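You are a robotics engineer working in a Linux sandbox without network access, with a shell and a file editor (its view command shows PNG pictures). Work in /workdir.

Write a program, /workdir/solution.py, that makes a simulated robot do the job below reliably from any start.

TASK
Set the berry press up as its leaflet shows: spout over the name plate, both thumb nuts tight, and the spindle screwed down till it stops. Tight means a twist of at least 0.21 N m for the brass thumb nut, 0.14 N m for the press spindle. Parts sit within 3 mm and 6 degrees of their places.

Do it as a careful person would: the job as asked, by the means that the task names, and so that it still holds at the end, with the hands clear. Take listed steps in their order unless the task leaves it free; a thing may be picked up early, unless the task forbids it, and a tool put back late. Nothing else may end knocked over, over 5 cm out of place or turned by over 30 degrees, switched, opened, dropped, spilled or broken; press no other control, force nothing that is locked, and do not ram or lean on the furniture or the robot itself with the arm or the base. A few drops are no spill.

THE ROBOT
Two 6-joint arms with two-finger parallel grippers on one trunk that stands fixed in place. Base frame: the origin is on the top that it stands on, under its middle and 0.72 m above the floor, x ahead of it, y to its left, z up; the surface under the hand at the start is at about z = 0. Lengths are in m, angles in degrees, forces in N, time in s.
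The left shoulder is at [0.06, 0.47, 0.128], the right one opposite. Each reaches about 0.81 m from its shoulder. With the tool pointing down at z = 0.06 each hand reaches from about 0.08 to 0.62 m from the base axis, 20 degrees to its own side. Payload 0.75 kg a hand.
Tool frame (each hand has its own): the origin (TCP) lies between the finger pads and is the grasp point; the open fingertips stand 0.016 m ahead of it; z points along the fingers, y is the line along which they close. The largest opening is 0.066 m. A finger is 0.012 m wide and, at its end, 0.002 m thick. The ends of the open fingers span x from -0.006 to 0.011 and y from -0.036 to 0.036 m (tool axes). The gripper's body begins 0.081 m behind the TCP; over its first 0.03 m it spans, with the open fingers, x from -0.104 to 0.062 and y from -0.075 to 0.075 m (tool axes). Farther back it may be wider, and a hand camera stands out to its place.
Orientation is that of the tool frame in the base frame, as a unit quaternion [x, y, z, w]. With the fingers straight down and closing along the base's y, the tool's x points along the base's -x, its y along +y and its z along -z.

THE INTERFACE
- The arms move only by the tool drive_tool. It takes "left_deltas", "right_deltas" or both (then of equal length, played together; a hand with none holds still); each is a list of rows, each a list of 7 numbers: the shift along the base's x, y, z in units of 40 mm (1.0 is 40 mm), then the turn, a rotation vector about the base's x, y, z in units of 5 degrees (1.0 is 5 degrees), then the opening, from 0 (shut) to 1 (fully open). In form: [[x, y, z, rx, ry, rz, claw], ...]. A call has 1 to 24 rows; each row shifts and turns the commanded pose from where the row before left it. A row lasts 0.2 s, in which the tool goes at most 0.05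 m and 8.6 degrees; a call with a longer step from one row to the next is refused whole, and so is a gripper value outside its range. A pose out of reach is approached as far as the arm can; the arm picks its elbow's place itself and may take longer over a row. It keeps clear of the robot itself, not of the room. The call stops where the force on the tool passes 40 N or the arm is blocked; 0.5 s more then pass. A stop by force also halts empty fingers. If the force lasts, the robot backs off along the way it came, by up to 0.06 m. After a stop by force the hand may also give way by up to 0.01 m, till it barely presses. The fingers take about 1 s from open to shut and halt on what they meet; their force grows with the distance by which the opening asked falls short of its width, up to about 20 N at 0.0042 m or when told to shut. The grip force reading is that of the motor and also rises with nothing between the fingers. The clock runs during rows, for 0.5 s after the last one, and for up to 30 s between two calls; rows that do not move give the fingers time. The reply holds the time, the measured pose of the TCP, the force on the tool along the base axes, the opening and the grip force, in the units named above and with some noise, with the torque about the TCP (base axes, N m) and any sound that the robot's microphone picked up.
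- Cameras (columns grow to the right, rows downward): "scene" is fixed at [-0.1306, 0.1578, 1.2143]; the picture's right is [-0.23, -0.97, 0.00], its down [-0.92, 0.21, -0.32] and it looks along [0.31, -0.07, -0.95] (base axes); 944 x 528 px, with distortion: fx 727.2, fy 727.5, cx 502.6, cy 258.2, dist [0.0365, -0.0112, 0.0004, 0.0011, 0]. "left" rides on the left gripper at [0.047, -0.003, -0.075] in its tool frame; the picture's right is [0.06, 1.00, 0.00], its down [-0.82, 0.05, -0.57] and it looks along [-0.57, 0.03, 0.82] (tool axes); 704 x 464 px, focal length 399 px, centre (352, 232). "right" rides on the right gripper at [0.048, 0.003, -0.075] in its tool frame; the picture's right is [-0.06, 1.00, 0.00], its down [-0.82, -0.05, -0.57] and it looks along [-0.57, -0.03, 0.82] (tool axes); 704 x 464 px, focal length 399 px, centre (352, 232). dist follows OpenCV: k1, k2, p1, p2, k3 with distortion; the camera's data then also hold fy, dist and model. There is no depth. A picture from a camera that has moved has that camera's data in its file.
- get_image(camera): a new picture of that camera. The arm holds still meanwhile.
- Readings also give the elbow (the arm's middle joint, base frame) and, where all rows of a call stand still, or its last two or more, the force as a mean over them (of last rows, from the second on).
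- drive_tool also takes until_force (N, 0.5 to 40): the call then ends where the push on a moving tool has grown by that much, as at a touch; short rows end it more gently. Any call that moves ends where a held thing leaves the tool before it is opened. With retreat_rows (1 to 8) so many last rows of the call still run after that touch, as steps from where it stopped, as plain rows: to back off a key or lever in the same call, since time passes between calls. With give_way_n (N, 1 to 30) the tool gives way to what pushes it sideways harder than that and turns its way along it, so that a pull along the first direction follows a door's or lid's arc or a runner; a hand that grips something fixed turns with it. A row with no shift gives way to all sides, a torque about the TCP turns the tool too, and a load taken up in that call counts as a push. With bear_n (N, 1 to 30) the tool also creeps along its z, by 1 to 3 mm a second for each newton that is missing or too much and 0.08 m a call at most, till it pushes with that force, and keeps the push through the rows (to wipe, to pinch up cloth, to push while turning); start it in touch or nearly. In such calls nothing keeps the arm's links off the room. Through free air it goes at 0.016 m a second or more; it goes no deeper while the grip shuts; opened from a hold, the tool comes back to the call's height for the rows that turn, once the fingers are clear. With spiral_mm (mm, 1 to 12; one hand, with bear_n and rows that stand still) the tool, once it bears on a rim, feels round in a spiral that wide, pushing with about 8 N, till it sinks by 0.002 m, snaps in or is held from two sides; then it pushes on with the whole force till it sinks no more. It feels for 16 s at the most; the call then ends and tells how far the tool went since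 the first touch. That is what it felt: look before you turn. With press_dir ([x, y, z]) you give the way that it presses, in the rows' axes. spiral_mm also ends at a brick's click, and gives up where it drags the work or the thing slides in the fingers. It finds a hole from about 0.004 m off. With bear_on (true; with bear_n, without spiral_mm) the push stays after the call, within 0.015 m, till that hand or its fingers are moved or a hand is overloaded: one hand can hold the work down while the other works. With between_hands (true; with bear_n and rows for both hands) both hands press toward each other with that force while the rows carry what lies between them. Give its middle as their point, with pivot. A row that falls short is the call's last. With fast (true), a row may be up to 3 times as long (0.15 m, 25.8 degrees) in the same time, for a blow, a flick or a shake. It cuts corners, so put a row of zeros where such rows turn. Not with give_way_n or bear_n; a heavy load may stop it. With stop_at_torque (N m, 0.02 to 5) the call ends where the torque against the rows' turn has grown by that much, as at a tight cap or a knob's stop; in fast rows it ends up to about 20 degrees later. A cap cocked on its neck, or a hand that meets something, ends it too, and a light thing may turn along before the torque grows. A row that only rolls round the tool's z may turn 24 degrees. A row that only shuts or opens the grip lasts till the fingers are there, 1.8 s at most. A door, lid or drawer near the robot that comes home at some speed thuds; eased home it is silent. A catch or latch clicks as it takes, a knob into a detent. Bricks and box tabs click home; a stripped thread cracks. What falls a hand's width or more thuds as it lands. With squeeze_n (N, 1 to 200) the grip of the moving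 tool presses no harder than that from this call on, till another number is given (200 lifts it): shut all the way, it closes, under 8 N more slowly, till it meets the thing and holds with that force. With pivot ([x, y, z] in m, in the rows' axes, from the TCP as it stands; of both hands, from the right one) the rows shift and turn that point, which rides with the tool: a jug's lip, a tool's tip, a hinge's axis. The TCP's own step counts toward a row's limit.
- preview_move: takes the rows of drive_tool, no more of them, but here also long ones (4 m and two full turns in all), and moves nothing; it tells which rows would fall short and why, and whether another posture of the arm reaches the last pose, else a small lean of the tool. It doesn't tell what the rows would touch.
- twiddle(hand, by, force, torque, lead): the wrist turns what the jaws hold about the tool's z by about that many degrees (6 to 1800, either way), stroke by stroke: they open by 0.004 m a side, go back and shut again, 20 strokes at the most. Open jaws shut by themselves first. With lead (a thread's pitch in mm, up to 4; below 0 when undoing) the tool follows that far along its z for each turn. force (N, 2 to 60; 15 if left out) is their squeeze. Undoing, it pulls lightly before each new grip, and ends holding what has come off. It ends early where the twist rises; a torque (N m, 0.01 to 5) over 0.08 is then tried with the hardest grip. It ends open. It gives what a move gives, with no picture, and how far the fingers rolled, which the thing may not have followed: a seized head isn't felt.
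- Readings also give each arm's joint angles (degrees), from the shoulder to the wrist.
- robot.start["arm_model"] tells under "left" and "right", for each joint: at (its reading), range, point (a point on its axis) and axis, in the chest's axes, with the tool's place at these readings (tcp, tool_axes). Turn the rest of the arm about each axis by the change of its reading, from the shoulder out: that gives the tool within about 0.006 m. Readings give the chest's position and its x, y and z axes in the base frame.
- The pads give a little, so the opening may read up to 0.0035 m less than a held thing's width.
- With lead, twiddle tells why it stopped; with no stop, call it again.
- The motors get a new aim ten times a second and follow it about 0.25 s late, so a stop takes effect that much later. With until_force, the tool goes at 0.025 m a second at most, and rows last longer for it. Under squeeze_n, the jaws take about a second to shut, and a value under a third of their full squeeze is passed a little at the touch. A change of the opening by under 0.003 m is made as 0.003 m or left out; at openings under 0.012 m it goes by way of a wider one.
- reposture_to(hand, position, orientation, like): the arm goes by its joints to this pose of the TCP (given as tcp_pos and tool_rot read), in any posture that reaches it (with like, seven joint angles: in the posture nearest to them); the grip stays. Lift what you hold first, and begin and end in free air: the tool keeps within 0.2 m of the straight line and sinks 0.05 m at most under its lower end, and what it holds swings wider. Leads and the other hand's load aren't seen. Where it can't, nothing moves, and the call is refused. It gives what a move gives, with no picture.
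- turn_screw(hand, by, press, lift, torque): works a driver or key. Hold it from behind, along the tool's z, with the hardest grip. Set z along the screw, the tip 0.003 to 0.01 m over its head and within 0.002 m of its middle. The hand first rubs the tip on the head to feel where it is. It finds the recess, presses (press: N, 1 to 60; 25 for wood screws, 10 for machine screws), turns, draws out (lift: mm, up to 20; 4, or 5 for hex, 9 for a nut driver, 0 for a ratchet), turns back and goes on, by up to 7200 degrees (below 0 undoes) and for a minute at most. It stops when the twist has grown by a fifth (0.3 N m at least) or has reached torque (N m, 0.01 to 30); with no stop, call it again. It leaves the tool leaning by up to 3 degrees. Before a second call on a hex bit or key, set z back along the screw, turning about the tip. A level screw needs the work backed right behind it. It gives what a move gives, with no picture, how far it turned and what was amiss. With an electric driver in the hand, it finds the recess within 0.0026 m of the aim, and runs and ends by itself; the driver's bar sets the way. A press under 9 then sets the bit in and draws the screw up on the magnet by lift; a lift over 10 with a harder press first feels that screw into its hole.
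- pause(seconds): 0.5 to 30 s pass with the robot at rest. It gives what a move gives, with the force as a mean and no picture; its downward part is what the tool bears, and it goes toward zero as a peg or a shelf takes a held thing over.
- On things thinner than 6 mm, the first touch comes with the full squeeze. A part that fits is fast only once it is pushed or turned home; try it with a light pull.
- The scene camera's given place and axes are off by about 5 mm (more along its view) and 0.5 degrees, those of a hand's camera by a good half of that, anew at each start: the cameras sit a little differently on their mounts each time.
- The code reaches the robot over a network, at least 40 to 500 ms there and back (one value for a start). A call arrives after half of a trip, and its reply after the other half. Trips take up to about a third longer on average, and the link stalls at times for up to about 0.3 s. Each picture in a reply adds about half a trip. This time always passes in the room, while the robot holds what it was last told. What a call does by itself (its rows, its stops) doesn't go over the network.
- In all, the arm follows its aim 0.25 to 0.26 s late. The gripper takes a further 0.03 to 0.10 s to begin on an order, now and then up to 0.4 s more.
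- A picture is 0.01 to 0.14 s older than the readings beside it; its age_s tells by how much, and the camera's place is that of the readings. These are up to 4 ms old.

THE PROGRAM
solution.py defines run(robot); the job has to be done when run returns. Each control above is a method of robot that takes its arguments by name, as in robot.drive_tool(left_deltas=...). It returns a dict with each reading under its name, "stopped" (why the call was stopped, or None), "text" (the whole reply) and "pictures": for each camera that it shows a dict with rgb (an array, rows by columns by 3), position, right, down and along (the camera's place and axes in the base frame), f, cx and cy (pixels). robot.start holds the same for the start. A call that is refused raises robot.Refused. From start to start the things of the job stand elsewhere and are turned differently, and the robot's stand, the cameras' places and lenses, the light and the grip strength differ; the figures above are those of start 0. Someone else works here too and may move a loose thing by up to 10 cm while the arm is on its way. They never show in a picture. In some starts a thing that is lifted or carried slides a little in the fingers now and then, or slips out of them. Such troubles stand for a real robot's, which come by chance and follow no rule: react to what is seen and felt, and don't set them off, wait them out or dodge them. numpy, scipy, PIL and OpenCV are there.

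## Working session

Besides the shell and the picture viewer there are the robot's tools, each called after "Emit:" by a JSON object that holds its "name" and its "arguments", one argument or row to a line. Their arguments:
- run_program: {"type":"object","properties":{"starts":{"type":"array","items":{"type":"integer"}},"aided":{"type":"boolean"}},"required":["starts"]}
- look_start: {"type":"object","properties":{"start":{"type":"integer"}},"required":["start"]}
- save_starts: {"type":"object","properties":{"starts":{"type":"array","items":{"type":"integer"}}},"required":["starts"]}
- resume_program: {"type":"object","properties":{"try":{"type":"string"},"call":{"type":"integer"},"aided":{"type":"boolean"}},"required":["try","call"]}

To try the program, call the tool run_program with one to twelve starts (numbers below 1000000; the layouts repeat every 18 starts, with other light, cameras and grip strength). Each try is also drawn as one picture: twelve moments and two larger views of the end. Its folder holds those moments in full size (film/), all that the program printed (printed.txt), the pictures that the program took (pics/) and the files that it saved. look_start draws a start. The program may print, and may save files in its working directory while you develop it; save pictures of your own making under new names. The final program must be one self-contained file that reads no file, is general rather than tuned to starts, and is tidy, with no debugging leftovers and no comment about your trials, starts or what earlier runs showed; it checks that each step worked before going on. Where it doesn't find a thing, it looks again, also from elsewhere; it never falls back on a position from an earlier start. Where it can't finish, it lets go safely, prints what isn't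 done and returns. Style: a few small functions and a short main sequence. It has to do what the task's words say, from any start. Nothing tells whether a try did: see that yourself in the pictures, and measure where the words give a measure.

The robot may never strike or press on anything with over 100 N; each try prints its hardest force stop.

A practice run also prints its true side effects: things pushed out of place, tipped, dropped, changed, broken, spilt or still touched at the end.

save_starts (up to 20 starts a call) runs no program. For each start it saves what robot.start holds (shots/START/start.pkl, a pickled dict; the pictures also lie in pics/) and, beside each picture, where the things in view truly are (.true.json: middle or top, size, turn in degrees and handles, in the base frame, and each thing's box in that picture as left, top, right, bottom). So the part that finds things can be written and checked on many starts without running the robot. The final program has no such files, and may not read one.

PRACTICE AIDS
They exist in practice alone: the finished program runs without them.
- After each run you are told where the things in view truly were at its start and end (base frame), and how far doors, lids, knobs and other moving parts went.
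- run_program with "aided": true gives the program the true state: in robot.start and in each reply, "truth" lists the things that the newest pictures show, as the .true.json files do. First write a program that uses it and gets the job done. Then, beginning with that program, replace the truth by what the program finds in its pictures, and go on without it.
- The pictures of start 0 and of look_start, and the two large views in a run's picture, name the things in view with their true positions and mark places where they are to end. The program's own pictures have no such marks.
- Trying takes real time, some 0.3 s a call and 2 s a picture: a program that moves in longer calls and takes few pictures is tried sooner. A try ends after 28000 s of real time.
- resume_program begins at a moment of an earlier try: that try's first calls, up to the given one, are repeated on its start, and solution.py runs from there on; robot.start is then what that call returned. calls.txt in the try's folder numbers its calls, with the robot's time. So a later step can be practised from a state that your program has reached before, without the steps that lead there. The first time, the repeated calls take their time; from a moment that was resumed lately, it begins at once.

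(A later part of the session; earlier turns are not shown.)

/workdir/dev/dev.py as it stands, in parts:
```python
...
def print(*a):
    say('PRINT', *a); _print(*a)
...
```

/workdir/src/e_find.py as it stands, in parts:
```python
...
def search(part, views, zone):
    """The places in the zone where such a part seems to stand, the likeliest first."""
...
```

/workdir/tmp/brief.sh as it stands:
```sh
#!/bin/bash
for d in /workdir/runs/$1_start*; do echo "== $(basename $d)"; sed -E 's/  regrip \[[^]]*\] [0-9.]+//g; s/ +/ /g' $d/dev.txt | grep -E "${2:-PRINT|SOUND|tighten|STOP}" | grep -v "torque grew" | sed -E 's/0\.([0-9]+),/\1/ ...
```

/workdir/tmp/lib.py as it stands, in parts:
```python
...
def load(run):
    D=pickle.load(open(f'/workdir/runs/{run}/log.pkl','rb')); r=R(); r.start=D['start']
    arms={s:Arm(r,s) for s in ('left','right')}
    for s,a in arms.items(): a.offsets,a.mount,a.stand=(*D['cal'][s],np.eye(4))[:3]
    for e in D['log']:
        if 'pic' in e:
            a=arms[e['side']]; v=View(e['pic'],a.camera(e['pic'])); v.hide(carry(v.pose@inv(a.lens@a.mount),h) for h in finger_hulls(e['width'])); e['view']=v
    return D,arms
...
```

```bash
cd /workdir && cat src/e_find.py src/f_plan.py; cat dev/dev.py dev/full.py build.sh
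```

```text
# ---------------------------------------------------------------- finding things

CAMERA_SPREAD = [0.001] * 3 + [0.25 * DEG] * 3
CELL = 0.002
GRID = np.stack(np.meshgrid(np.arange(-0.12, 0.66, CELL), np.arange(-0.7, 0.7, CELL), indexing="ij"), -1)


def likeness(views, z, tint):
    """How much each cell of the plane at height z looks like the tint, as the mean over the views that show it."""
    plane = np.dstack([GRID, np.full(GRID.shape[:2], z)])
    red, green, blue = np.log([view.sample(view.project(plane)) for view in views]).transpose(3, 0, 1, 2)
    alike = 1
    for value, (low, high) in zip((red - green, blue - green, green), tint):
        alike = alike * np.clip(0.5 + np.minimum(value - low, high - value) / 0.12, 0, 1)
    return np.nansum(alike, axis=0) / np.maximum(np.isfinite(alike).sum(0), 1)


def stamp(outline, yaw, half):
    cells = carry(spin(yaw), np.c_[outline, 0 * outline[:, 0]])[:, 1::-1] / CELL + half
    return cv2.fillPoly(np.zeros((2 * half + 1,) * 2, np.float32), [(cells * 16).round().astype(np.int32)], 1, shift=4)


def patches(alike, outline, yaws=(0,), count=1, zone=True):
    """The poses within the zone at which a patch of this outline stands out most, each with its score."""
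    scores = []
    for yaw in yaws:
        inside = stamp(outline, yaw, int(norm(outline, axis=1).max() / CELL) + 8)
        border = cv2.dilate(inside, np.ones((11, 11))) - cv2.dilate(inside, np.ones((3, 3)))
        scores.append(cv2.filter2D(np.float32(alike), -1, inside / inside.sum() - border / border.sum()))
    best, turn = np.max(scores, axis=0) * zone, np.argmax(scores, axis=0)
    found = []
    for _ in range(count):
        cell = np.unravel_index(best.argmax(), best.shape)
        found.append((frame((*GRID[cell], 0), (0, 0, yaws[turn[cell]])), best[cell]))
        best[norm(GRID - GRID[cell], axis=-1) < 0.015 + abs(outline).max()] = -1
    return found


def evidence(edges, views, pose, reach=0.0):
    """How clearly the edges in sight show at this pose, from 0 to 1."""
    seen = [np.full(12, 0.015)]
    for view in views:
        eye = carry(inv(pose), view.pose[:3, 3])
        strength = contrast(view, pose, edges(eye), max(1, round(reach * view.picture["f"] / norm(eye))))[3]
        seen.append(strength[np.isfinite(strength).all(1)].max(1))
    return np.clip(np.concatenate(seen) / 0.035, 0, 1).mean()


def refine(edges, views, pose, about, spread, reach=0.005, base=None):
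    """Fits a pose to its edges; spread is how far it may shift and turn in the frame about.

    Given the base's pose, the cameras are corrected too, so that the part is measured against the base.
    """
    def unpack(x):
        cameras = [view.pose @ frame(c[:3], c[3:]) for view, c in zip(views, np.resize(x[6:], (len(views), 6)))]
        at = about @ frame(x[:3], x[3:6]) @ inv(about) @ pose
        return ([(view, camera, edges, at) for view, camera in zip(views, cameras)]
                + [(view, camera, base_edges, base) for view, camera in zip(behind, cameras)])

    def residuals(x):
        return np.concatenate([misfit(view, at, found, camera) for (view, camera, _, at), found in zip(unpack(x), matches)])

    behind = [copy.copy(view).hide([carry(pose, edges(carry(inv(pose), view.pose[:3, 3]))[:, :3])])
              for view in views if base is not None]
    spread = np.r_[spread, np.tile(CAMERA_SPREAD, len(behind))]
    x = np.zeros(len(spread))
    for share in (1, 0.6, 0.35, 0.2):
        matches = []
        for view, camera, model, at in unpack(x):
            eye = carry(inv(at), camera[:3, 3])
            matches.append(match(view, view.pose @ inv(camera) @ at, model(eye), max(2.5, share * reach * view.picture["f"] / norm(eye))))
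        x = solve(residuals, x, spread, noise=0.6 + 2.5 * share, rounds=2)
    for view, camera, _, at in unpack(x)[:len(views)]:
        view.pose = camera
    return at


def locate(edges, views, guesses, spread, about=None):
    """Refines the first guess and the most promising others; gives the best pose and its evidence."""
    guesses = guesses[:1] + sorted(guesses[1:], key=lambda pose: -evidence(edges, views, pose, 0.002))[:4]
    poses = [refine(edges, views, pose, pose if about is None else about, np.array(spread)) for pose in guesses]
    return max(((pose, evidence(edges, views, pose)) for pose in poses), key=lambda found: found[1] + 0.02 * (found[0] is poses[0]))


def around(pose, reach, step, yaws=(0,)):
    shifts = sorted(np.arange(-reach, reach + step / 2, step), key=abs)
    return [frame((x, y, 0)) @ pose @ spin(yaw) for x in shifts for y in shifts for yaw in sorted(yaws, key=abs)]


def standing(part, views, pose, reach=0.004):
    """Fits a part that stands upright about here, turned any way."""
    spread = (0.01, 0.01, 0.0012, 0.002, 0.002, 0.1)
    pose, _ = locate(part.edges, views, around(pose, reach, 0.003), spread)
    return locate(part.edges, views, around(pose, 0, 1, part.yaws), spread)


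def search(part, views, zone):
    """The places in the zone where such a part seems to stand, the likeliest first."""
    found = []
    alike = likeness(views, part.rest + part.face_z, part.tint)
    for pose, score in patches(alike, part.face, part.yaws if part is YOKE else (0,), 6, zone):
        if score > 0.38:
            pose = raised(pose, part.rest)
            pose, clear = standing(part, sorted(views, key=lambda view: -evidence(part.edges, [view], pose, 0.004))[:3], pose)
            found.append((pose, score, clear))
    return sorted(found, key=lambda entry: -0.5 * entry[1] - entry[2])


def rough_base(view, yaws):
    return patches(likeness([view], 0.018, BASE_GREEN), BASE_OUTLINE, yaws)[0]


def fingertip_edges():
    """The outline of the open fingertips in the tool frame."""
    edges = []
    for side in (-1, 1):
        far, near, back = (np.array([x, side * y, TIP]) for x, y in ((-0.0012, 0.033), (0.0087, 0.033), (0.0087, 0.035)))
        for ends in ((far + np.outer((0.015, 0.002), (-0.165, 0, -1))), far + np.outer((0.15, 0.85), near - far),
                     back + np.outer((0.002, 0.015), (0.266, side * 0.2, -1))):
            edges.append(line(*ends[::-side], 6, DARK))
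    return np.vstack(edges)


def finger_view(views):
    """The median of a hand's pictures, in which the room is washed out and the dark fingers stay."""
    view = View(dict(views[0].picture, rgb=np.median([v.picture["rgb"] for v in views], axis=0)))
    view.rgb = np.clip(view.rgb.mean(-1, keepdims=True), 0.35, 0.5).repeat(3, axis=-1)
    return view


def agreement(edges, views, pose):
    """The share of the edges in sight that are found within a pixel of their places."""
    matches = [match(view, pose, edges(carry(inv(pose), view.pose[:3, 3])), 2.5) for view in views]
    close = sum((abs(misfit(view, pose, found)) < 1).sum() for view, found in zip(views, matches))
    return close / max(sum(found[3] for found in matches), 1)


def calibrate(arms, views, base):
    """Fits the joint offsets and the camera mounts to pictures of the base and the fingertips.

    Gives the base's pose, or None if the pictures do not agree.
    """
    per_arm = np.r_[np.array([1, 1, 1, 3, 3, 4]) * DEG, [0.003] * 3, [0.3 * DEG] * 3, 0.002, 0.002, 0.003, [0.35 * DEG] * 2]
    spread = np.r_[0.05, 0.05, 0.2, per_arm, per_arm]
    albums = [[view for taker, view in views if taker is arm] for arm in arms]
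    fingers = [finger_view(album) for album in albums]

    def adopt(x):
        for arm, view, own in zip(arms, fingers, x[3:].reshape(2, -1)):
            arm.offsets, arm.mount = own[:6].copy(), frame(own[6:9], own[9:12])
            arm.stand = frame(arm.shoulder + own[12:15], (*own[15:], 0)) @ frame(-arm.shoulder)
            view.pose = arm.lens @ arm.mount
        for arm, view in views:
            view.pose = arm.camera(view.picture)
        return base @ frame((x[0], x[1], 0), (0, 0, x[2]))

    def residuals(x):
        pose = adopt(x)
        return np.concatenate([misfit(view, pose, found) for (_, view), found in zip(views, matches)]
                              + [misfit(view, np.eye(4), found) for view, found in zip(fingers, tips)])

    x = np.zeros(len(spread))
    adopt(x)
    seen_at = [rough_base(view, heading(base) + np.arange(-16, 17, 2) * DEG)[0] for _, view in views]
    for reach, edges in zip((16, 12, 6, 8, 5, 3, 2.5), [slab_edges] * 3 + [base_edges] * 4):
        matches = [match(view, pose, edges(carry(inv(pose), view.pose[:3, 3])), reach)
                   for (_, view), pose in zip(views, seen_at)]
        tips = [match(view, np.eye(4), fingertip_edges(), 2.5 * reach) for view in fingers]
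        x = solve(residuals, x, spread, noise=reach / 4, rounds=8 if reach > 12 else 3)
        seen_at = [adopt(x)] * len(views)
    if all(agreement(slab_edges, album, seen_at[0]) + agreement(rod_edges, album, seen_at[0]) > 0.9 for album in albums):
        return seen_at[0]
    adopt(0 * x)
    return None


# ---------------------------------------------------------------- planning
# Obstacles are posts: upright cylinders given as x, y, radius, top.

TRAVEL = 0.215  # an empty hand at this height passes over the press
CARRY = ROD_TOP + 0.025  # so does a part with its foot at this height
MAST = (0, 0, 0.04, 1.2)


def posts_at(pose, posts):
    posts = np.array(posts, float)
    return np.c_[carry(pose, posts[:, :3] * (1, 1, 0))[:, :2], posts[:, 2], posts[:, 3] + pose[2, 3]]


def leaflet_posts(views):
    """Posts that rise steeply from the border of each large white area."""
    white = cv2.morphologyEx(np.uint8(likeness(views, 0, PAPER) > 0.5), cv2.MORPH_OPEN, np.ones((7, 7)))
    sheets = np.zeros_like(white)
    for contour in cv2.findContours(white, cv2.RETR_EXTERNAL, cv2.CHAIN_APPROX_SIMPLE)[0]:
        if cv2.contourArea(contour) * CELL ** 2 > 0.025:
            cv2.fillConvexPoly(sheets, cv2.convexHull(contour), 1)
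    depth = cv2.distanceTransform(sheets, cv2.DIST_L2, 5)[::8, ::8] * CELL
    near = (depth > 0) & (depth < 0.08)
    return np.c_[GRID[::8, ::8][near], np.full(near.sum(), 0.005), np.minimum(4.5 * depth[near], 0.27)]


def hand_balls(pose, width):
    """Balls that cover a hand at this pose: x, y, z, radius."""
    finger = np.array([(0.003, 0.001, 0.012, 0.005), (0.002, 0.002, 0, 0.007), (0.001, 0.004, -0.016, 0.011),
                       (0, 0.008, -0.036, 0.017), (0, 0.018, -0.062, 0.026)]) + (0, width / 2, 0, 0)
    side = np.r_[finger, [(0, 0.055, -0.098, 0.026)]]
    body = [(0.047, 0, -0.088, 0.03), (-0.05, 0, -0.115, 0.032), (-0.08, 0, -0.115, 0.028),
            (0, 0, -0.11, 0.035), (0, 0, -0.155, 0.04), (0, 0, -0.2, 0.045)]
    balls = np.r_[side, side * (1, -1, 1, 1), body]
    return np.c_[carry(pose, balls[:, :3]), balls[:, 3]]


def hands_apart(pose, other):
    """The gap between an open hand at this pose and the other arm's hand."""
    a, b = hand_balls(pose, OPENING)[:, None], hand_balls(other.pose, other.width)
    return (norm(a[..., :3] - b[:, :3], axis=-1) - a[..., 3] - b[:, 3]).min()


def gaps(balls, posts):
    """How far each ball is from the nearest post."""
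    aside = norm(balls[:, None, :2] - posts[:, :2], axis=-1) - posts[:, 2]
    above = balls[:, 2:3] - posts[:, 3]
    return np.where((aside > 0) & (above > 0), np.hypot(aside, above), np.maximum(aside, above)).min(1) - balls[:, 3]


def strain(arm, pose):
    """Grows steeply as the pose nears the limits of the arm's joints."""
    q = arm.joints(inv(arm.stand) @ pose)
    room = np.minimum(q - arm.offsets - JOINT_LOW, JOINT_HIGH - q + arm.offsets)
    return np.exp(-np.maximum(room, -0.3) / (4 * DEG)).sum() + 1e3 * norm(arm.stand @ arm.forward(q) - pose)


def risk(arm, pose, width, posts):
    """Grows steeply as hand or forearm near a post."""
    q = arm.aim(pose)
    elbow, wrist = carry(frame(arm.shoulder, (0, 0, q[0])) @ frame(turn=(0, q[1], 0)), (0, 0, arm.links[0])), carry(pose, (0, 0, -0.2))
    forearm = np.c_[np.linspace(wrist, elbow, 7)[1:], np.full(6, 0.035)]
    return np.exp(-np.maximum(gaps(np.r_[hand_balls(pose, width), forearm], posts), -0.03) / 0.006).sum()


def best_turn(arm, part, pose, grip, width, posts):
    """Among the turns that leave the part looking the same, the one best to reach: its cost and the part's pose."""
    options = []
    for yaw in np.arange(0, 2 * np.pi - 1e-6, part.period):
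        hand = pose @ spin(yaw) @ grip
        cost = strain(arm, hand) + strain(arm, raised(hand, max(CARRY - pose[2, 3], 0.01)))
        cost += 0.03 * wrap(heading(hand) - arm.azimuth(hand[:3, 3])) ** 2
        options.append((cost + (risk(arm, hand, width, posts) if cost < 20 else 1e3), pose @ spin(yaw)))
    return min(options, key=lambda option: option[0])


def plan(arm, part, pose, seat, posts):
    """The grip that suits both places best, with the part's pose and its seat turned to go with it."""
    options = []
    for rank, grip in enumerate(part.grips):
        (picking, at), (placing, home) = (best_turn(arm, part, p, grip, part.width + 0.016, posts) for p in (pose, seat))
        options.append((picking + placing + 0.6 * rank / len(part.grips), grip, at, home))
    return min(options, key=lambda option: option[0])



# ------------------------------------------------ dev harness
import pickle, sys, time
np.set_printoptions(precision=1, suppress=True, linewidth=200)
LOG = []; CALLS = []
OUT = open('dev.txt', 'w')
class Spy:
    def __init__(self, robot, n=0):
        self.robot, self.start, self.n, self.clock, self.truth = robot, robot.start, n, 0, None
    def __getattr__(self, name):
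        f = getattr(self.robot, name)
        if not callable(f) or name == 'Refused': return f
        def call(**kw):
            self.n += 1
            r = f(**kw); self.clock = r.get('clock', self.clock)
            CALLS.append((self.n, name, kw, {k: v for k, v in r.items() if k != 'pictures'}))
            if 'truth' in r: self.truth = r['truth']
            if r.get('stopped'): say('STOP', name, r['stopped'][:110])
            if 'heard' in r['text'] or 'sound' in r['text']: say('SOUND', [l for l in r['text'].splitlines() if 'heard' in l or 'sound' in l])
            return r
        return call
SPY = [None]
_print = print
def say(*a):
    _print(f'[{SPY[0].n} {SPY[0].clock:.0f}s]', *a, file=OUT, flush=True)
def print(*a):
    say('PRINT', *a); _print(*a)
def mm(pose):
    t = twist(pose); return np.r_[t[:3] * 1e3, t[3:] / DEG]
def spy_on(name, show):
    f = globals()[name]
    def g(*a, **k):
        r = f(*a, **k); show(r, *a, **k); return r
    globals()[name] = g
def keep(tag, part, views, pose, **kw):
    LOG.append(dict(tag=tag, n=SPY[0].n, part=part, pose=pose, views=[(v.picture, v.pose.copy(), np.packbits(np.isnan(v.rgb[..., 0]))) for v in views], **kw))
NAMES = {p.edges: p.name for p in (PAN, DRUM, PLATE, BLOCK, COLUMN, YOKE, NUT, SPINDLE)}
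PARTS = {p.name: p for p in (PAN, DRUM, PLATE, BLOCK, COLUMN, YOKE, NUT, SPINDLE)}
def _refine(r, edges, views, pose, about, spread, reach=0.005, base=None):
    if base is not None: keep('gauge', NAMES.get(edges), views, r, base=base, about=about)
spy_on('refine', _refine)
def _locate(r, edges, views, guesses, spread, about=None):
    if spread is UPRIGHT or spread is ON_THREAD: keep('pre', NAMES[edges], views, r[0]); say('pre-grasp', mm(inv(guesses[0]) @ r[0]), round(r[1], 2))
spy_on('locate', _locate)
spy_on('calibrate', lambda r, arms, *a: say('calib', None if r is None else mm(r), [a.offsets / DEG for a in arms]))
def _search(r, part, views, zone):
    if not LOG or LOG[-1]['tag'] != 'survey' or LOG[-1]['n'] != SPY[0].n: keep('survey', part.name, views, np.eye(4), found={})
    LOG[-1]['found'][part.name] = r
spy_on('search', _search)
spy_on('survey', lambda r, *a: say('survey', *[f"{k}:" + ','.join('(%.0f %.0f %.2f %.2f)' % (*q[:2, 3] * 1e3, s, c) for q, s, c in v[:3]) for k, v in LOG[-1]['found'].items()]))
def _standing(r, part, views, pose, reach=0.004):
    if reach == 0.006: keep('close', part.name, views, r[0]); say('close', mm(inv(pose) @ r[0]), round(r[1], 2))
spy_on('standing', _standing)
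spy_on('plan', lambda r, arm, part, *a: say('plan', part.name, round(r[0], 2), 'tilt', round(180 - tilt(r[1]) / DEG), 'yaws', round(heading(r[2] @ r[1]) / DEG), round(heading(r[3] @ r[1]) / DEG)))
spy_on('gauge', lambda r, bench, arm, part, guesses, *a: say('gauge', part.name, 'moved', mm(inv(guesses[0]) @ r[0]), 'at', mm(inv(bench.base) @ r[0]), round(r[1], 2)))
def checkpoint(bench, **extra):
    state = dict(base=bench.base, placed=[(p.name, q) for p, q in bench.placed], loose=[[p.name for p in bench.loose[a]] for a in bench.arms],
                 arms=[{k: v for k, v in a.__dict__.items() if k not in ('robot', 'other')} for a in bench.arms], n=SPY[0].n, extra=extra)
    pickle.dump(state, open(f'state{SPY[0].n}.pkl', 'wb'))
def begin(robot, path=None):
    if path is None:
        SPY[0] = Spy(robot); return Bench(SPY[0]), {}
    state = pickle.load(open(path, 'rb')); SPY[0] = Spy(robot, state['n'])
    bench = Bench.__new__(Bench); bench.robot = SPY[0]; bench.untightened = [NUT, NUT, SPINDLE]
    bench.left, bench.right = bench.arms = Arm.__new__(Arm), Arm.__new__(Arm)
    bench.left.other, bench.right.other = bench.right, bench.left
    for a, d in zip(bench.arms, state['arms']):
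        d.pop('play', 0); a.__dict__.update(d); a.robot = SPY[0]
        if 'command' not in d: a.bias = np.zeros(6); a.restate()
    bench.base = state['base']; bench.placed = [(PARTS[n], q) for n, q in state['placed']]
    bench.loose = {a: [PARTS[n] for n in l] for a, l in zip(bench.arms, state['loose'])}
    return bench, state['extra']
def finish():
    def pack(p): return dict(p, rgb=cv2.imencode('.png', p['rgb'])[1]) if p['rgb'].ndim == 3 else p
    for k in range(0, len(LOG), 16):
        pickle.dump([dict(e, views=[(pack(p), a, m) for p, a, m in e['views']]) for e in LOG[k:k + 16]], open(f'log{k // 16:02d}.pkl', 'wb'))
    pickle.dump(CALLS, open('calls.pkl', 'wb'))
def _lower(arm, part, seat, lower=lower):
    trace = []; step = arm.step
    def traced(*a, **k):
        r = step(*a, **k); trace.append('(%.1f %.1f %.1f)' % tuple(offset(arm, seat) * 1e3)); return r
    arm.step = traced
    try: return lower(arm, part, seat)
    finally:
        del arm.step; say('lower', ' '.join(trace))
lower = _lower
spy_on('pick', lambda r, arm, *a: say('gripped', arm.width))
def truth(name=''):
    return [(t['centre'], t['yaw'], t['tilt']) for t in SPY[0].truth or [] if name in t['name'] and norm(np.subtract(t['centre'][:2], (.24, -.01))) < .15]
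spy_on('fit', lambda r, bench, arm, part, *a: (say('PLACED', part.name, mm(inv(bench.base) @ r), truth(part.name)), checkpoint(bench)))
spy_on('tighten', lambda r, arm: say('tighten', r, [c[3][arm.side + '_moment'][2] for c in CALLS[-20:] if len(c[2].get(arm.side + '_deltas', ())) == 4], 'grip', arm.reply[arm.side + '_gripper_force']))
spy_on('regrip', lambda r, arm, part, goal: OUT.write('  regrip %s %.1f' % (arm.miss(goal) * 1e3, arm.width * 1e3)))
spy_on('fasten', lambda r, bench, arm, thread, *a: (say('SCREWED', truth(thread.part.name)), checkpoint(bench)))
spy_on('find_base', lambda r, bench: checkpoint(bench))
def _turn(arm, thread, pose, last_z, f=turn_home):
    n = len(CALLS)
    try: return f(arm, thread, pose, last_z)
    finally:
        R = [c[3] for c in CALLS[n:] if arm.side + '_width' in c[3]]
        say('TURNED', round(sum(b[arm.side + '_joint angles'][6] - a[arm.side + '_joint angles'][6] for a, b in zip(R, R[1:]) if min(a[arm.side + '_gripper_force'], b[arm.side + '_gripper_force']) > 15)))
turn_home = _turn
_run = run
def run(robot):
    SPY[0] = Spy(robot)
    try: _run(SPY[0]); say('END')
    finally: finish()
#!/bin/bash
cd /workdir; cat src/*.py "$@" > solution.py; python3 -m py_compile solution.py && echo built $(wc -l < solution.py)
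```

```bash
cd /workdir && tmp/brief.sh 032 "tighten" 130; cp solution.py tmp/sol_036.py; cat > solution.py <<'EOF'
def run(robot):
    row = [[0, 0, 0, 0, 0, 0, 0]] * 6
    r = robot.drive_tool(left_deltas=row, right_deltas=row)
    print("grip", r["left_gripper_force"], r["right_gripper_force"], r["left_width"])
EOF
```

```text
== 032_start1
[630 1140s] tighten 0.35 [29 31 0.35] grip 31.5
[753 1409s] tighten 0.34 [29 3 0.34] grip 31.3
[900 1705s] tighten 0.44 [17 19 21 26 26 28 3 3 31 0.44] grip 31.3
== 032_start12
[718 1009s] tighten 0.38 [23 29 0.38] grip 32.9
[841 1233s] tighten 0.34 [27 29 0.34] grip 33.2
[963 1443s] tighten 0.7 [13 18 17 2 23 22 24 28 28 3 0.7] grip 32.9
== 032_start3
[680 1177s] tighten 0.35 [25 25 29 29 29 23 22 28 21 18 15 23 28 31 0.35] grip 32.4
[819 1454s] tighten 0.35 [31 28 26 24 24 22 17 21 18 23 28 0.35] grip 33.1
[996 1776s] tighten 0.39 [16 25 27 26 27 32 0.39] grip 31.2
== 032_start8
[734 1161s] tighten 0.35 [2 25 27 25 29 28 3 23 22 19 22 14 12 08 2 27 0.35] grip 25.1
[861 1404s] tighten 0.33 [24 27 28 27 3 0.33] grip 25.0
[987 1628s] tighten 0.38 [28 29 31 32 0.38] grip 25.0
```

Emit:
{"name": "run_program", "arguments": {
  "starts": [0,43,35],
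  "aided": true
}}

```text
start 0: the program ran to its end; ended at 3 s after 1 calls; force stops 0; side effects: none; picture: runs/037_start0/film.png
truly, at the start (base frame, m): juice pan middle [0.17, 0.199, 0.013], turned -102.0 degrees; slatted press drum middle [0.213, 0.406, 0.038], turned -96.0 degrees; pressing plate middle [0.386, 0.297, 0.018], turned -108.0 degrees; pressure block middle [0.355, 0.16, 0.02], turned -90.0 degrees; red yoke middle [0.181, -0.3, 0.012], turned -96.0 degrees; oak column middle [0.325, -0.305, 0.082], turned -99.0 degrees; oak column middle [0.316, -0.365, 0.082], turned -99.0 degrees; press spindle middle [0.303, -0.449, 0.047], turned -99.0 degrees; brass thumb nut middle [0.274, -0.213, 0.008], turned -94.0 degrees; brass thumb nut middle [0.369, -0.23, 0.008], turned -120.0 degrees; carousel leaflet middle [0.485, -0.46, 0.133], turned 85.0 degrees; spindle holder middle [0.314, -0.38, 0.023], turned -99.0 degrees; press leaflet middle [0.572, 0.376, 0.133], turned -95.0 degrees
truly, at the end (base frame, m): juice pan middle [0.17, 0.199, 0.013], turned -102.0 degrees; slatted press drum middle [0.213, 0.406, 0.038], turned -96.0 degrees; pressing plate middle [0.386, 0.297, 0.018], turned -108.0 degrees; pressure block middle [0.355, 0.16, 0.02], turned -90.0 degrees; red yoke middle [0.181, -0.3, 0.012], turned -96.0 degrees; oak column middle [0.325, -0.305, 0.082], turned -99.0 degrees; oak column middle [0.316, -0.365, 0.082], turned -99.0 degrees; press spindle middle [0.303, -0.449, 0.047], turned -99.0 degrees; brass thumb nut middle [0.274, -0.213, 0.008], turned -94.0 degrees; brass thumb nut middle [0.369, -0.23, 0.008], turned -120.0 degrees; carousel leaflet middle [0.485, -0.46, 0.133], turned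 85.0 degrees; spindle holder middle [0.314, -0.38, 0.023], turned -99.0 degrees; press leaflet middle [0.572, 0.376, 0.133], turned -95.0 degrees
grip 15.4 14.5 0.0

start 43: the program ran to its end; ended at 3 s after 1 calls; force stops 0; side effects: none; picture: runs/037_start43/film.png
truly, at the start (base frame, m): juice pan middle [0.119, 0.168, 0.013], turned -114.0 degrees; slatted press drum middle [0.282, 0.393, 0.038], turned -123.0 degrees; pressing plate middle [0.381, 0.367, 0.018], turned -91.0 degrees; pressure block middle [0.35, 0.163, 0.02], turned -52.0 degrees; red yoke middle [0.1, -0.171, 0.012], turned -103.0 degrees; oak column middle [0.34, -0.237, 0.082], turned -87.0 degrees; oak column middle [0.343, -0.296, 0.082], turned -87.0 degrees; press spindle middle [0.347, -0.381, 0.047], turned -87.0 degrees; brass thumb nut middle [0.24, -0.217, 0.008], turned -90.0 degrees; brass thumb nut middle [0.18, -0.286, 0.008], turned -67.0 degrees; spindle holder middle [0.343, -0.311, 0.023], turned -87.0 degrees; carousel leaflet middle [0.528, -0.417, 0.133], turned 90.0 degrees
truly, at the end (base frame, m): juice pan middle [0.119, 0.168, 0.013], turned -114.0 degrees; slatted press drum middle [0.282, 0.393, 0.038], turned -123.0 degrees; pressing plate middle [0.381, 0.367, 0.018], turned -91.0 degrees; pressure block middle [0.35, 0.163, 0.02], turned -52.0 degrees; red yoke middle [0.1, -0.171, 0.012], turned -103.0 degrees; oak column middle [0.34, -0.237, 0.082], turned -87.0 degrees; oak column middle [0.343, -0.296, 0.082], turned -87.0 degrees; press spindle middle [0.347, -0.381, 0.047], turned -87.0 degrees; brass thumb nut middle [0.24, -0.217, 0.008], turned -90.0 degrees; brass thumb nut middle [0.18, -0.286, 0.008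], turned -67.0 degrees; spindle holder middle [0.343, -0.311, 0.023], turned -87.0 degrees; carousel leaflet middle [0.528, -0.417, 0.133], turned 90.0 degrees
grip 19.5 19.6 0.0

start 35: the program ran to its end; ended at 3 s after 1 calls; force stops 0; side effects: none; picture: runs/037_start35/film.png
truly, at the start (base frame, m): juice pan middle [0.219, 0.176, 0.013], turned -87.0 degrees; slatted press drum middle [0.213, 0.399, 0.038], turned -94.0 degrees; pressing plate middle [0.364, 0.321, 0.018], turned -116.0 degrees; pressure block middle [0.367, 0.072, 0.02], turned -120.0 degrees; red yoke middle [0.061, -0.185, 0.012], turned -128.0 degrees; oak column middle [0.315, -0.28, 0.082], turned -88.0 degrees; oak column middle [0.317, -0.34, 0.082], turned -88.0 degrees; press spindle middle [0.321, -0.425, 0.047], turned -88.0 degrees; brass thumb nut middle [0.326, -0.185, 0.008], turned -122.0 degrees; brass thumb nut middle [0.208, -0.259, 0.008], turned -106.0 degrees; carousel leaflet middle [0.496, -0.456, 0.133], turned 86.0 degrees; spindle holder middle [0.318, -0.355, 0.023], turned -88.0 degrees; green cross middle [0.679, -0.409, 0.006], turned 131.0 degrees
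truly, at the end (base frame, m): juice pan middle [0.219, 0.176, 0.013], turned -87.0 degrees; slatted press drum middle [0.213, 0.399, 0.038], turned -94.0 degrees; pressing plate middle [0.364, 0.321, 0.018], turned -116.0 degrees; pressure block middle [0.367, 0.072, 0.02], turned -120.0 degrees; red yoke middle [0.061, -0.185, 0.012], turned -128.0 degrees; oak column middle [0.315, -0.28, 0.082], turned -88.0 degrees; oak column middle [0.317, -0.34, 0.082], turned -88.0 degrees; press spindle middle [0.321, -0.425, 0.047], turned -88.0 degrees; brass thumb nut middle [0.326, -0.185, 0.008], turned -122.0 degrees; brass thumb nut middle [0.208, -0.259, 0.008], turned -106.0 degrees; carousel leaflet middle [0.496, -0.456, 0.133], turned 86.0 degrees; spindle holder middle [0.318, -0.355, 0.023], turned -88.0 degrees; green cross middle [0.679, -0.409, 0.006], turned 131.0 degrees
grip 24.6 24.4 0.0
```

```bash
cd /workdir; ./build.sh dev/dev.py dev/full.py; cat dev/e2.py; ls shots | head -30
```

```text
built 1334
def tz(arm): return arm.reply[arm.side + '_moment'][2]
def curve(arm, n, step):
    T = []; q0 = arm.q[5]
    for k in range(n):
        arm.drive([arm.row(turn=arm.command[:3, 2] * step * DEG), arm.row(), arm.row(), arm.row()])
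        T.append(round(100 * tz(arm)))
    arm.look(); say('  curve', round((arm.q[5] - q0) / DEG), T, 'w', arm.width, 'F', arm.reply[arm.side + '_gripper_force'], truth('nut'))
def run(robot):
    bench, X = begin(robot, '/workdir/runs/029_start0/state703.pkl')
    try:
        arm = bench.left; pose = frame(X['pose'][:3, 3], (0, 0, heading(X['pose'])))
        for a in bench.arms: a.restate()
        arm.grip(0); say('free'); curve(arm, 8, -3); curve(arm, 8, -3);  curve(arm, 8, 3); arm.grip(OPENING)
        for k, (x, z) in enumerate(((1, 14), (1, 14), (3.5, 14), (6, 14), (3.5, 12), (3.5, 16), (-1, 14))):
            grip = pinch(((x - 3) * 1e-3, 0, z * 1e-3), 0)
            yaw = heading(pose @ grip); want = arm.azimuth(pose[:3, 3]) + 20 * DEG
            pose = pose @ spin(want - yaw - wrap(want - yaw, NUT.period))
            pose = reach_round(arm, NUT, pose, grip); arm.relax(); arm.grip(0)
            say('variant', x, z, 'nut in tool', mm(inv(arm.pose) @ pose)[:3])
            if k == 0:
                curve(arm, 10, -2); curve(arm, 10, -5); curve(arm, 8, 4)
                for _ in range(4): curve(arm, 6, 2)
            else:
                curve(arm, 20, 2)
            let_go(arm, NUT)
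            pose = inspect(bench, arm, NUT, pose); pose = frame(pose[:3, 3], (0, 0, heading(pose)))
            travel(bench.right, perch(bench.right))
    finally:
        finish()
0
1
10
11
12
13
14
15
16
17
2
3
4
5
6
7
8
9
```

Emit:
{"name": "run_program", "arguments": {
  "starts": [0,14],
  "aided": true
}}

```text
start 0: the program ran to its end; ended at 1595 s after 1038 calls; force stops 0; side effects: none; picture: runs/038_start0/film.png
truly, at the start (base frame, m): juice pan middle [0.17, 0.199, 0.013], turned -102.0 degrees; slatted press drum middle [0.213, 0.406, 0.038], turned -96.0 degrees; pressing plate middle [0.386, 0.297, 0.018], turned -108.0 degrees; pressure block middle [0.355, 0.16, 0.02], turned -90.0 degrees; red yoke middle [0.181, -0.3, 0.012], turned -96.0 degrees; oak column middle [0.325, -0.305, 0.082], turned -99.0 degrees; oak column middle [0.316, -0.365, 0.082], turned -99.0 degrees; press spindle middle [0.303, -0.449, 0.047], turned -99.0 degrees; brass thumb nut middle [0.274, -0.213, 0.008], turned -94.0 degrees; brass thumb nut middle [0.369, -0.23, 0.008], turned -120.0 degrees; carousel leaflet middle [0.485, -0.46, 0.133], turned 85.0 degrees; spindle holder middle [0.314, -0.38, 0.023], turned -99.0 degrees; press leaflet middle [0.572, 0.376, 0.133], turned -95.0 degrees
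truly, at the end (base frame, m): juice pan middle [0.234, -0.018, 0.037], turned -95.0 degrees; slatted press drum middle [0.249, -0.019, 0.066], turned -166.0 degrees; pressing plate middle [0.25, -0.02, 0.096], turned -129.0 degrees; pressure block middle [0.251, -0.02, 0.11], turned -5.0 degrees; red yoke middle [0.249, -0.019, 0.148], turned -95.0 degrees; oak column middle [0.242, -0.107, 0.08], turned -59.0 degrees; oak column middle [0.257, 0.068, 0.08], turned -133.0 degrees; press spindle middle [0.249, -0.019, 0.174], turned -49.0 degrees; brass thumb nut middle [0.257, 0.069, 0.162], turned -129.0 degrees; brass thumb nut middle [0.242, -0.106, 0.162], turned -118.0 degrees; spindle holder middle [0.314, -0.38, 0.023], turned -99.0 degrees

start 14: the program ran to its end; ended at 1658 s after 1008 calls; force stops 0; side effects: none; picture: runs/038_start14/film.png
truly, at the start (base frame, m): juice pan middle [0.209, 0.195, 0.013], turned -94.0 degrees; slatted press drum middle [0.29, 0.416, 0.038], turned -115.0 degrees; pressing plate middle [0.377, 0.361, 0.018], turned -104.0 degrees; pressure block middle [0.343, 0.258, 0.02], turned -96.0 degrees; red yoke middle [0.193, -0.24, 0.012], turned -75.0 degrees; oak column middle [0.38, -0.222, 0.082], turned -98.0 degrees; oak column middle [0.371, -0.282, 0.082], turned -98.0 degrees; press spindle middle [0.359, -0.366, 0.047], turned -98.0 degrees; brass thumb nut middle [0.285, -0.199, 0.008], turned -92.0 degrees; brass thumb nut middle [0.276, -0.329, 0.008], turned -91.0 degrees; spindle holder middle [0.369, -0.297, 0.023], turned -98.0 degrees; carousel leaflet middle [0.534, -0.405, 0.133], turned 90.0 degrees
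truly, at the end (base frame, m): juice pan middle [0.247, 0.016, 0.037], turned -91.0 degrees; slatted press drum middle [0.262, 0.016, 0.066], turned 163.0 degrees; pressing plate middle [0.263, 0.015, 0.096], turned -120.0 degrees; pressure block middle [0.263, 0.014, 0.11], turned -90.0 degrees; red yoke middle [0.261, 0.015, 0.148], turned -90.0 degrees; oak column middle [0.262, -0.072, 0.08], turned -69.0 degrees; oak column middle [0.261, 0.104, 0.08], turned -128.0 degrees; press spindle middle [0.261, 0.015, 0.174], turned -131.0 degrees; brass thumb nut middle [0.262, -0.073, 0.162], turned -25.0 degrees; brass thumb nut middle [0.262, 0.103, 0.162], turned -5.0 degrees; spindle holder middle [0.369, -0.297, 0.023], turned -98.0 degrees
```

```bash
cd /workdir; tmp/brief.sh 038 "PRINT|SOUND|tighten|TURNED|STOP|PLACED nut|SCREWED" 170; ls runs/038_start0/*.pkl | tr '\n' ' '; grep -v "^  " runs/030_start0/dev.txt | grep -E "curve|variant" | cut -c1-260
```

```text
== 038_start0
[605 851s] PLACED nut [ -0.3 88.6 160.3 -0.1 0.6 60.3] [([257 069 0.169], -139.0, 0)]
[678 1001s] tighten 0.3 [28 23 26 27 28 23 24 18 17 14 14 14 19 22 19 24 3 23 23 0.19] grip 20.3
[706 1038s] tighten 0.27 [25 26 21 2 17 17 15 15 14 11 18 24 27 24 21 2 19 18 15 0.12] grip 20.1
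[706 1038s] TURNED -2231
[720 1063s] SCREWED [([257 069 0.162], -129.0, 0)]
[782 1150s] PLACED nut [ -0.3 -88. 160.5 -0.7 1.1 69.5] [([257 069 0.162], -129.0, 0), ([242 -106 0.169], -70 0)]
[854 1296s] tighten 0.28 [09 11 11 16 22 28 21 21 19 16 18 13 09 14 26 23 24 27 24 0.2] grip 20.2
[880 1331s] tighten 0.31 [16 2 24 27 28 31 24 26 29 19 15 16 11 14 17 16 22 27 29 0.24] grip 20.1
[880 1331s] TURNED 2275
[893 1355s] SCREWED [([257 069 0.162], -129.0, 0), ([242 -106 0.162], -118.0, 0)]
[1018 1562s] tighten 0.44 [21 22 25 26 29 29 25 0.44] grip 20.7
[1022 1568s] tighten 0.5 [21 22 25 26 29 29 25 44 0.5] grip 19.8
[1022 1568s] TURNED 1437
[1036 1593s] SCREWED [([249 -019 0.174], -49.0, 0)]
== 038_start14
[596 902s] PLACED nut [ 0.2 88.1 159.6 -0.5 0. 59.1] [([262 103 0.169], -16.0, 0)]
[676 1063s] tighten 0.3 [3 27 19 19 18 14 15 15 18 21 25 28 28 26 28 25 2 13 17 0.2] grip 23.0
[682 1071s] tighten 0.33 [15 15 18 21 25 28 28 26 28 25 2 13 17 2 -02 0.33] grip 23.5
[682 1071s] TURNED -2174
[696 1099s] SCREWED [([262 103 0.162], -5.0, 0)]
[758 1193s] PLACED nut [ -0.4 -88.2 159.9 -0.2 1.8 69.4] [([262 -073 0.169], -36.0, 0), ([262 103 0.162], -5.0, 0)]
[827 1345s] tighten 0.29 [16 23 22 29 21 26 29 24 25 19 18 18 13 13 14 15 18 25 27 0.23] grip 22.8
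[850 1379s] tighten 0.3 [29 26 29 28 24 24 21 19 16 13 1 17 16 24 28 24 3 21 29 0.26] grip 23.2
[850 1379s] TURNED 2225
[863 1404s] SCREWED [([262 -073 0.162], -25.0, 0), ([262 103 0.162], -5.0, 0)]
[988 1623s] tighten 0.46 [17 21 22 27 22 28 25 26 0.46] grip 22.8
[992 1629s] tighten 0.7 [17 21 22 27 22 28 25 26 46 0.7] grip 23.2
[992 1629s] TURNED -1482
[1006 1655s] SCREWED [([261 015 0.174], -131.0, 0)]
runs/038_start0/calls.pkl runs/038_start0/log00.pkl runs/038_start0/log01.pkl runs/038_start0/log02.pkl runs/038_start0/log03.pkl runs/038_start0/log04.pkl runs/038_start0/state1036.pkl runs/038_start0/state104.pkl runs/038_start0/state182.pkl runs/038_start0/state245.pkl runs/038_start0/state321.pkl runs/038_start0/state39.pkl runs/038_start0/state400.pkl runs/038_start0/state476.pkl runs/038_start0/state544.pkl runs/038_start0/state605.pkl runs/038_start0/state720.pkl runs/038_start0/state782.pkl runs/038_start0/state893.pkl runs/038_start0/state956.pkl [715 1070s]   curve -24 [-2, -3, -1, 2, -2, -2, 0, -3] w 0.0 F 15.7 [([0.257, 0.069, 0.162], -125.0, 0)]
[724 1081s]   curve -24 [0, 1, -1, 0, 0, -2, 1, 1] w 0.0 F 16.1 [([0.257, 0.069, 0.162], -125.0, 0)]
[733 1092s]   curve 24 [0, 1, -2, -1, -1, 1, 1, 0] w 0.0 F 15.5 [([0.257, 0.069, 0.162], -125.0, 0)]
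[744 1111s] variant 1 14 nut in tool [ 2.6  0.1 19. ]
[755 1125s]   curve -19 [-9, -11, -14, -19, -20, -21, -21, -20, -7, -13] w 0.0288 F 19.9 [([0.257, 0.069, 0.162], -124.0, 0)]
[766 1139s]   curve -50 [-8, -20, -22, -16, -7, -7, -3, -4, -9, -9] w 0.0288 F 20.2 [([0.257, 0.069, 0.162], -85.0, 0)]
[775 1150s]   curve 31 [15, 4, 4, 3, 5, 4, 4, 11] w 0.0288 F 20.2 [([0.257, 0.069, 0.162], -114.0, 0)]
[782 1159s]   curve 11 [12, 15, 16, 16, 19, 24] w 0.0288 F 20.0 [([0.257, 0.069, 0.162], -120.0, 0)]
[789 1167s]   curve 13 [23, 20, 22, 16, 14, 13] w 0.0288 F 20.1 [([0.257, 0.069, 0.162], -122.0, 0)]
[796 1176s]   curve 12 [13, 14, 15, 20, 25, 32] w 0.0288 F 19.6 [([0.257, 0.069, 0.162], -123.0, 0)]
[803 1184s]   curve 12 [22, 24, 21, 16, 16, 18] w 0.0291 F 19.7 [([0.257, 0.069, 0.162], -124.0, 0)]
[825 1213s] variant 1 14 nut in tool [ 1.1 -0.2 18.4]
[846 1241s]   curve 39 [30, 26, 21, 19, 20, 20, 15, 16, 9, 18, 16, 17, 25, 31, 26, 21, 17, 17, 15, 11] w 0.0285 F 19.8 [([0.257, 0.069, 0.162], -126.0, 0)]
[866 1269s] variant 3.5 14 nut in tool [ 2.9  0.4 19.5]
[887 1297s]   curve 39 [25, 29, 28, 22, 19, 21, 14, 17, 17, 20, 22, 29, 27, 25, 28, 26, 28, 21, 20, 16] w 0.0288 F 20.7 [([0.257, 0.069, 0.162], -129.0, 0)]
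[909 1327s] variant 6 14 nut in tool [ 6.8 -0.1 18.3]
[930 1354s]   curve 40 [28, 43, 48, 38, 42, 43, 39, 30, 33, 31, 2, 3, 15, 19, 18, 28, 14, 24, 20, 20] w 0.0288 F 20.3 [([0.257, 0.069, 0.162], -134.0, 0)]
[951 1384s] variant 3.5 12 nut in tool [ 3.9 -0.  19.1]
[972 1412s]   curve 39 [6, 7, 15, 18, 21, 21, 16, 21, 16, 15, 20, 18, 21, 27, 20, 17, 22, 20, 21, 20] w 0.0291 F 20.5 [([0.257, 0.069, 0.162], -134.0, 0)]
[992 1440s] variant 3.5 16 nut in tool [ 2.3  0.2 18.9]
[1013 1468s]   curve 39 [11, 16, 19, 20, 26, 24, 20, 25, 17, 16, 10, 11, 21, 22, 22, 32, 27, 19, 19, 15] w 0.0291 F 20.4 [([0.257, 0.069, 0.162], -134.0, 0)]
[1037 1500s] variant -1 14 nut in tool [-0.4 -0.  18.9]
[1058 1528s]   curve 38 [11, 11, 19, 21, 29, 21, 17, 22, 14, 18, 19, 14, 20, 27, 35, 30, 31, 27, 40, 37] w 0.0291 F 19.7 [([0.257, 0.069, 0.162], -136.0, 0)]
```

```bash
cd /workdir && awk '/^\[8[2-9][0-9] /' runs/036_start34/dev.txt | cut -c1-200; echo; awk '/^\[6[0-6][0-9] /' runs/036_start28/dev.txt | cut -c1-260;  echo; awk '/^\[(6[6-9][0-9]|7[0-2][0-9]) /' runs/036_start31/dev.txt | cut -c1-200
```

```text
[828 1529s] survey spindle:(264 -401 0.74 0.88)
[831 1534s] close [ 0.8  1.2 -0.7 -0.   0.  -1.1] 0.89
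[831 1534s] plan spindle 0.07 tilt 0 yaws 54 59
[834 1539s] pre-grasp [-0.6  1.2 -0.4 -0.1  0.2  0.9] 0.78
[839 1547s] gripped 0.0462
[843 1553s] STOP drive_tool stopped in row 5 (right hand): the held thing left the tool; the commanded pose is now the measured one
[843 1553s] PRINT Trying again: the spindle slipped out of the fingers.
[859 1578s] survey spindle:(263 -402 0.53 0.87)
[862 1585s] close [ 2.4  1.6 -3.3 -0.   0.  -1.8] 0.89
[862 1585s] plan spindle 0.07 tilt 0 yaws 53 59
[865 1590s] pre-grasp [-0.1  1.3 -0.3 -0.1  0.1  0.9] 0.85
[869 1596s] gripped 0.0462
[879 1614s] gauge spindle moved [ 0.5 -0.4  4.3 -0.2 -0.6  1.5] at [  1.   -0.2 198.1   0.2  -0.7  46.6] 0.89
[886 1624s] gauge spindle moved [-0.  -0.1 -0.5  0.3 -0.2 -0.9] at [ -0.8  -0.2 172.9  -0.6   0.6  45.6] 0.88
[892 1633s] lower (0.3 -1.0 13.7) (0.2 -0.0 10.0) (-0.4 0.5 8.2) (-0.6 0.3 2.9) (-0.4 -0.8 1.5)
[897 1639s] gauge spindle moved [-0.5  0.4 -0.9  1.  -0.  -0.2] at [ -0.4  -0.2 153.2   1.1   0.1  46.5] 0.87

[602 860s] pre-grasp [ 1.2  2.1  0.7 -0.1 -0.1 -1.3] 0.71
[610 869s] gripped 0.0285
[621 888s] gauge nut moved [-0.8 -0.3  0.1 -0.8 -0.4 -4.4] at [ -0.7  89.3 187.3  -3.4  -1.   59. ] 0.93
[628 896s] gauge nut moved [-0.2 -0.1 -0.2 -0.1 -0.1 -0.1] at [ -0.9  85.8 188.4  -0.1   0.1  58.6] 0.91
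[634 904s] STOP drive_tool stopped in row 1 (right hand): the held thing left the tool; the commanded pose is now the measured one
[634 904s] lower (-1.7 0.7 17.5) (-0.6 -0.6 13.7) (1.1 -0.3 10.1) (0.4 0.1 9.1) (-1.0 -0.3 2.7) (-1.8 2.0 2.5)
[634 904s] PRINT Trying again: the nut slipped out of the fingers.
[645 916s] gauge nut moved [ 0.4  0.5 -0.2 -0.5 -0.1  2.5] at [ -0.2  88.6 159.8  -0.4  -0.4  62.5] 0.86
[647 925s] PLACED nut [ -0.2  88.6 159.8  -0.4  -0.4  62.5] []
[652 936s] pre-grasp [-0.1  0.7 -0.  -0.   0.   2.9] 0.87

[665 1106s] survey nut:(207 -109 0.84 0.91) spindle:(320 -394 0.71 0.91)
[668 1114s] close [-0.1  0.3 -2.2 -0.  -0.   0.6] 0.9
[668 1114s] plan nut 1.79 tilt 30 yaws 91 83
[671 1119s] pre-grasp [-0.3  0.7  0.3 -0.  -0.2 -0.3] 0.86
[675 1125s] gripped 0.0287
[678 1129s] STOP drive_tool stopped in row 1 (right hand): the held thing left the tool; the commanded pose is now the measured one
[678 1129s] PRINT Trying again: the nut slipped out of the fingers.
[689 1144s] gauge nut moved [ 2.  -4.5  8.4 -2.8 -2.4 15.8] at [  4.5 -86.  168.4  -0.3  -4.3 105.7] 0.63
[691 1150s] plan nut 1.08 tilt 0 yaws 39 53
[695 1157s] pre-grasp [ 4.7  1.2 -0.6  0.   0.2  3.9] 0.41
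[695 1157s] PRINT Trying again: the nut is not under the hand.
[706 1172s] gauge nut moved [-5.1  2.6  4.7 -1.8  5.   1.1] at [ -2.6 -93.1 164.7  -5.3   2.5  91. ] 0.5
[716 1191s] survey nut:(208 -109 0.82 0.91) spindle:(320 -394 0.71 0.91)
[719 1200s] close [-0.5  0.  -1.9 -0.  -0.   2.7] 0.9
[719 1200s] plan nut 1.8 tilt 30 yaws 94 83
[722 1204s] pre-grasp [-0.3  0.5  0.3  0.   0.   0.7] 0.86
[726 1210s] gripped 0.0287
```

```bash
cd /workdir && python3 - <<'EOF'
import pickle,glob,numpy as np,re,collections
for run,lo,hi in (('033_start22',61,64),('033_start24',286,289),('036_start34',842,845)):
    C=pickle.load(open(f'/workdir/runs/{run}/calls.pkl','rb'))
    for n,name,kw,r in C:
        if lo<=n<=hi:
            s=[k.split('_')[0] for k in kw if 'deltas' in k][0]
            print(run,n,r['clock'],r[s+'_tcp_pos'],r[s+'_width'],r[s+'_gripper_force'],[k for k in r if not k.startswith(('left','right'))], [l[:150] for l in r['text'].split('\n') if not l.startswith(('left','right','chest','clock'))])
cnt=collections.Counter()
for f in glob.glob('/workdir/runs/*/calls.pkl'):
    for n,name,kw,r in pickle.load(open(f,'rb')):
        for w in ('thud','click','crack','knock','clatter','microphone'):
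            if w in r['text']: cnt[w,f.split('/')[-2],n]+=1
print(cnt)
ev=collections.defaultdict(list)
for f in glob.glob('/workdir/runs/03[568]*/dev.txt'):
    for l in open(f):
        m=re.search(r'gauge (\w+) .* (\d\.\d+)$',l.strip())
        if m: ev[m[1]].append(float(m[2]))
for k,v in ev.items(): print(k,len(v),np.sort(v)[:6],np.median(v))
EOF
```

```text
033_start22 61 106.6 [0.1112, 0.153, 0.0486] 0.0031 32.7 ['stopped', 'text', 'clock', 'chest position', 'chest axes'] []
033_start22 62 109.4 [0.1092, 0.1486, 0.216] 0.0 22.6 ['stopped', 'text', 'clock', 'chest position', 'chest axes', 'stopped in row 9 (left hand)'] ['stopped in row 9 (left hand): the held thing left the tool; the commanded pose is now the measured one']
033_start22 63 111.0 [0.1091, 0.1486, 0.216] 0.022 0.1 ['stopped', 'text', 'clock', 'chest position', 'chest axes'] []
033_start22 64 112.0 [0.1088, 0.1491, 0.2222] 0.022 0.1 ['stopped', 'text', 'clock', 'chest position', 'chest axes'] []
033_start24 286 399.0 [0.4409, 0.1309, 0.0625] 0.0411 33.3 ['stopped', 'text', 'clock', 'chest position', 'chest axes'] []
033_start24 287 401.4 [0.4456, 0.1316, 0.2123] 0.0 24.8 ['stopped', 'text', 'clock', 'chest position', 'chest axes', 'heard', 'stopped in row 7 (left hand)'] ['heard: thud', 'stopped in row 7 (left hand): the held thing left the tool; the commanded pose is now the measured one']
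033_start24 288 403.4 [0.4454, 0.1318, 0.2122] 0.0603 0.0 ['stopped', 'text', 'clock', 'chest position', 'chest axes'] []
033_start24 289 404.4 [0.445, 0.1318, 0.2155] 0.0603 0.0 ['stopped', 'text', 'clock', 'chest position', 'chest axes'] []
036_start34 842 1550.7 [0.2703, -0.3909, 0.1134] 0.0462 30.2 ['stopped', 'text', 'clock', 'chest position', 'chest axes'] []
036_start34 843 1553.1 [0.2703, -0.3895, 0.2119] 0.0 21.0 ['stopped', 'text', 'clock', 'chest position', 'chest axes', 'stopped in row 5 (right hand)'] ['stopped in row 5 (right hand): the held thing left the tool; the commanded pose is now the measured one']
036_start34 844 1555.4 [0.2702, -0.3892, 0.2119] 0.0653 0.0 ['stopped', 'text', 'clock', 'chest position', 'chest axes'] []
036_start34 845 1556.8 [0.2695, -0.3898, 0.2184] 0.0653 0.2 ['stopped', 'text', 'clock', 'chest position', 'chest axes'] []
Counter({('thud', '033_start22', 92): 1, ('thud', '033_start24', 287): 1, ('thud', '033_start24', 789): 1, ('thud', '033_start24', 790): 1, ('thud', '033_start24', 791): 1, ('thud', '033_start24', 792): 1})
pan 48 [0.81 0.82 0.85 0.87 0.87 0.89] 0.94
drum 54 [0.71 0.73 0.73 0.73 0.74 0.75] 0.78
plate 51 [0.53 0.55 0.56 0.59 0.59 0.6 ] 0.69
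block 55 [0.69 0.73 0.75 0.75 0.76 0.77] 0.86
column 96 [0.81 0.82 0.82 0.83 0.83 0.84] 0.92
yoke 48 [0.84 0.85 0.87 0.87 0.87 0.87] 0.92
nut 121 [0.5  0.63 0.8  0.82 0.82 0.82] 0.89
spindle 60 [0.75 0.78 0.78 0.79 0.81 0.81] 0.89
```

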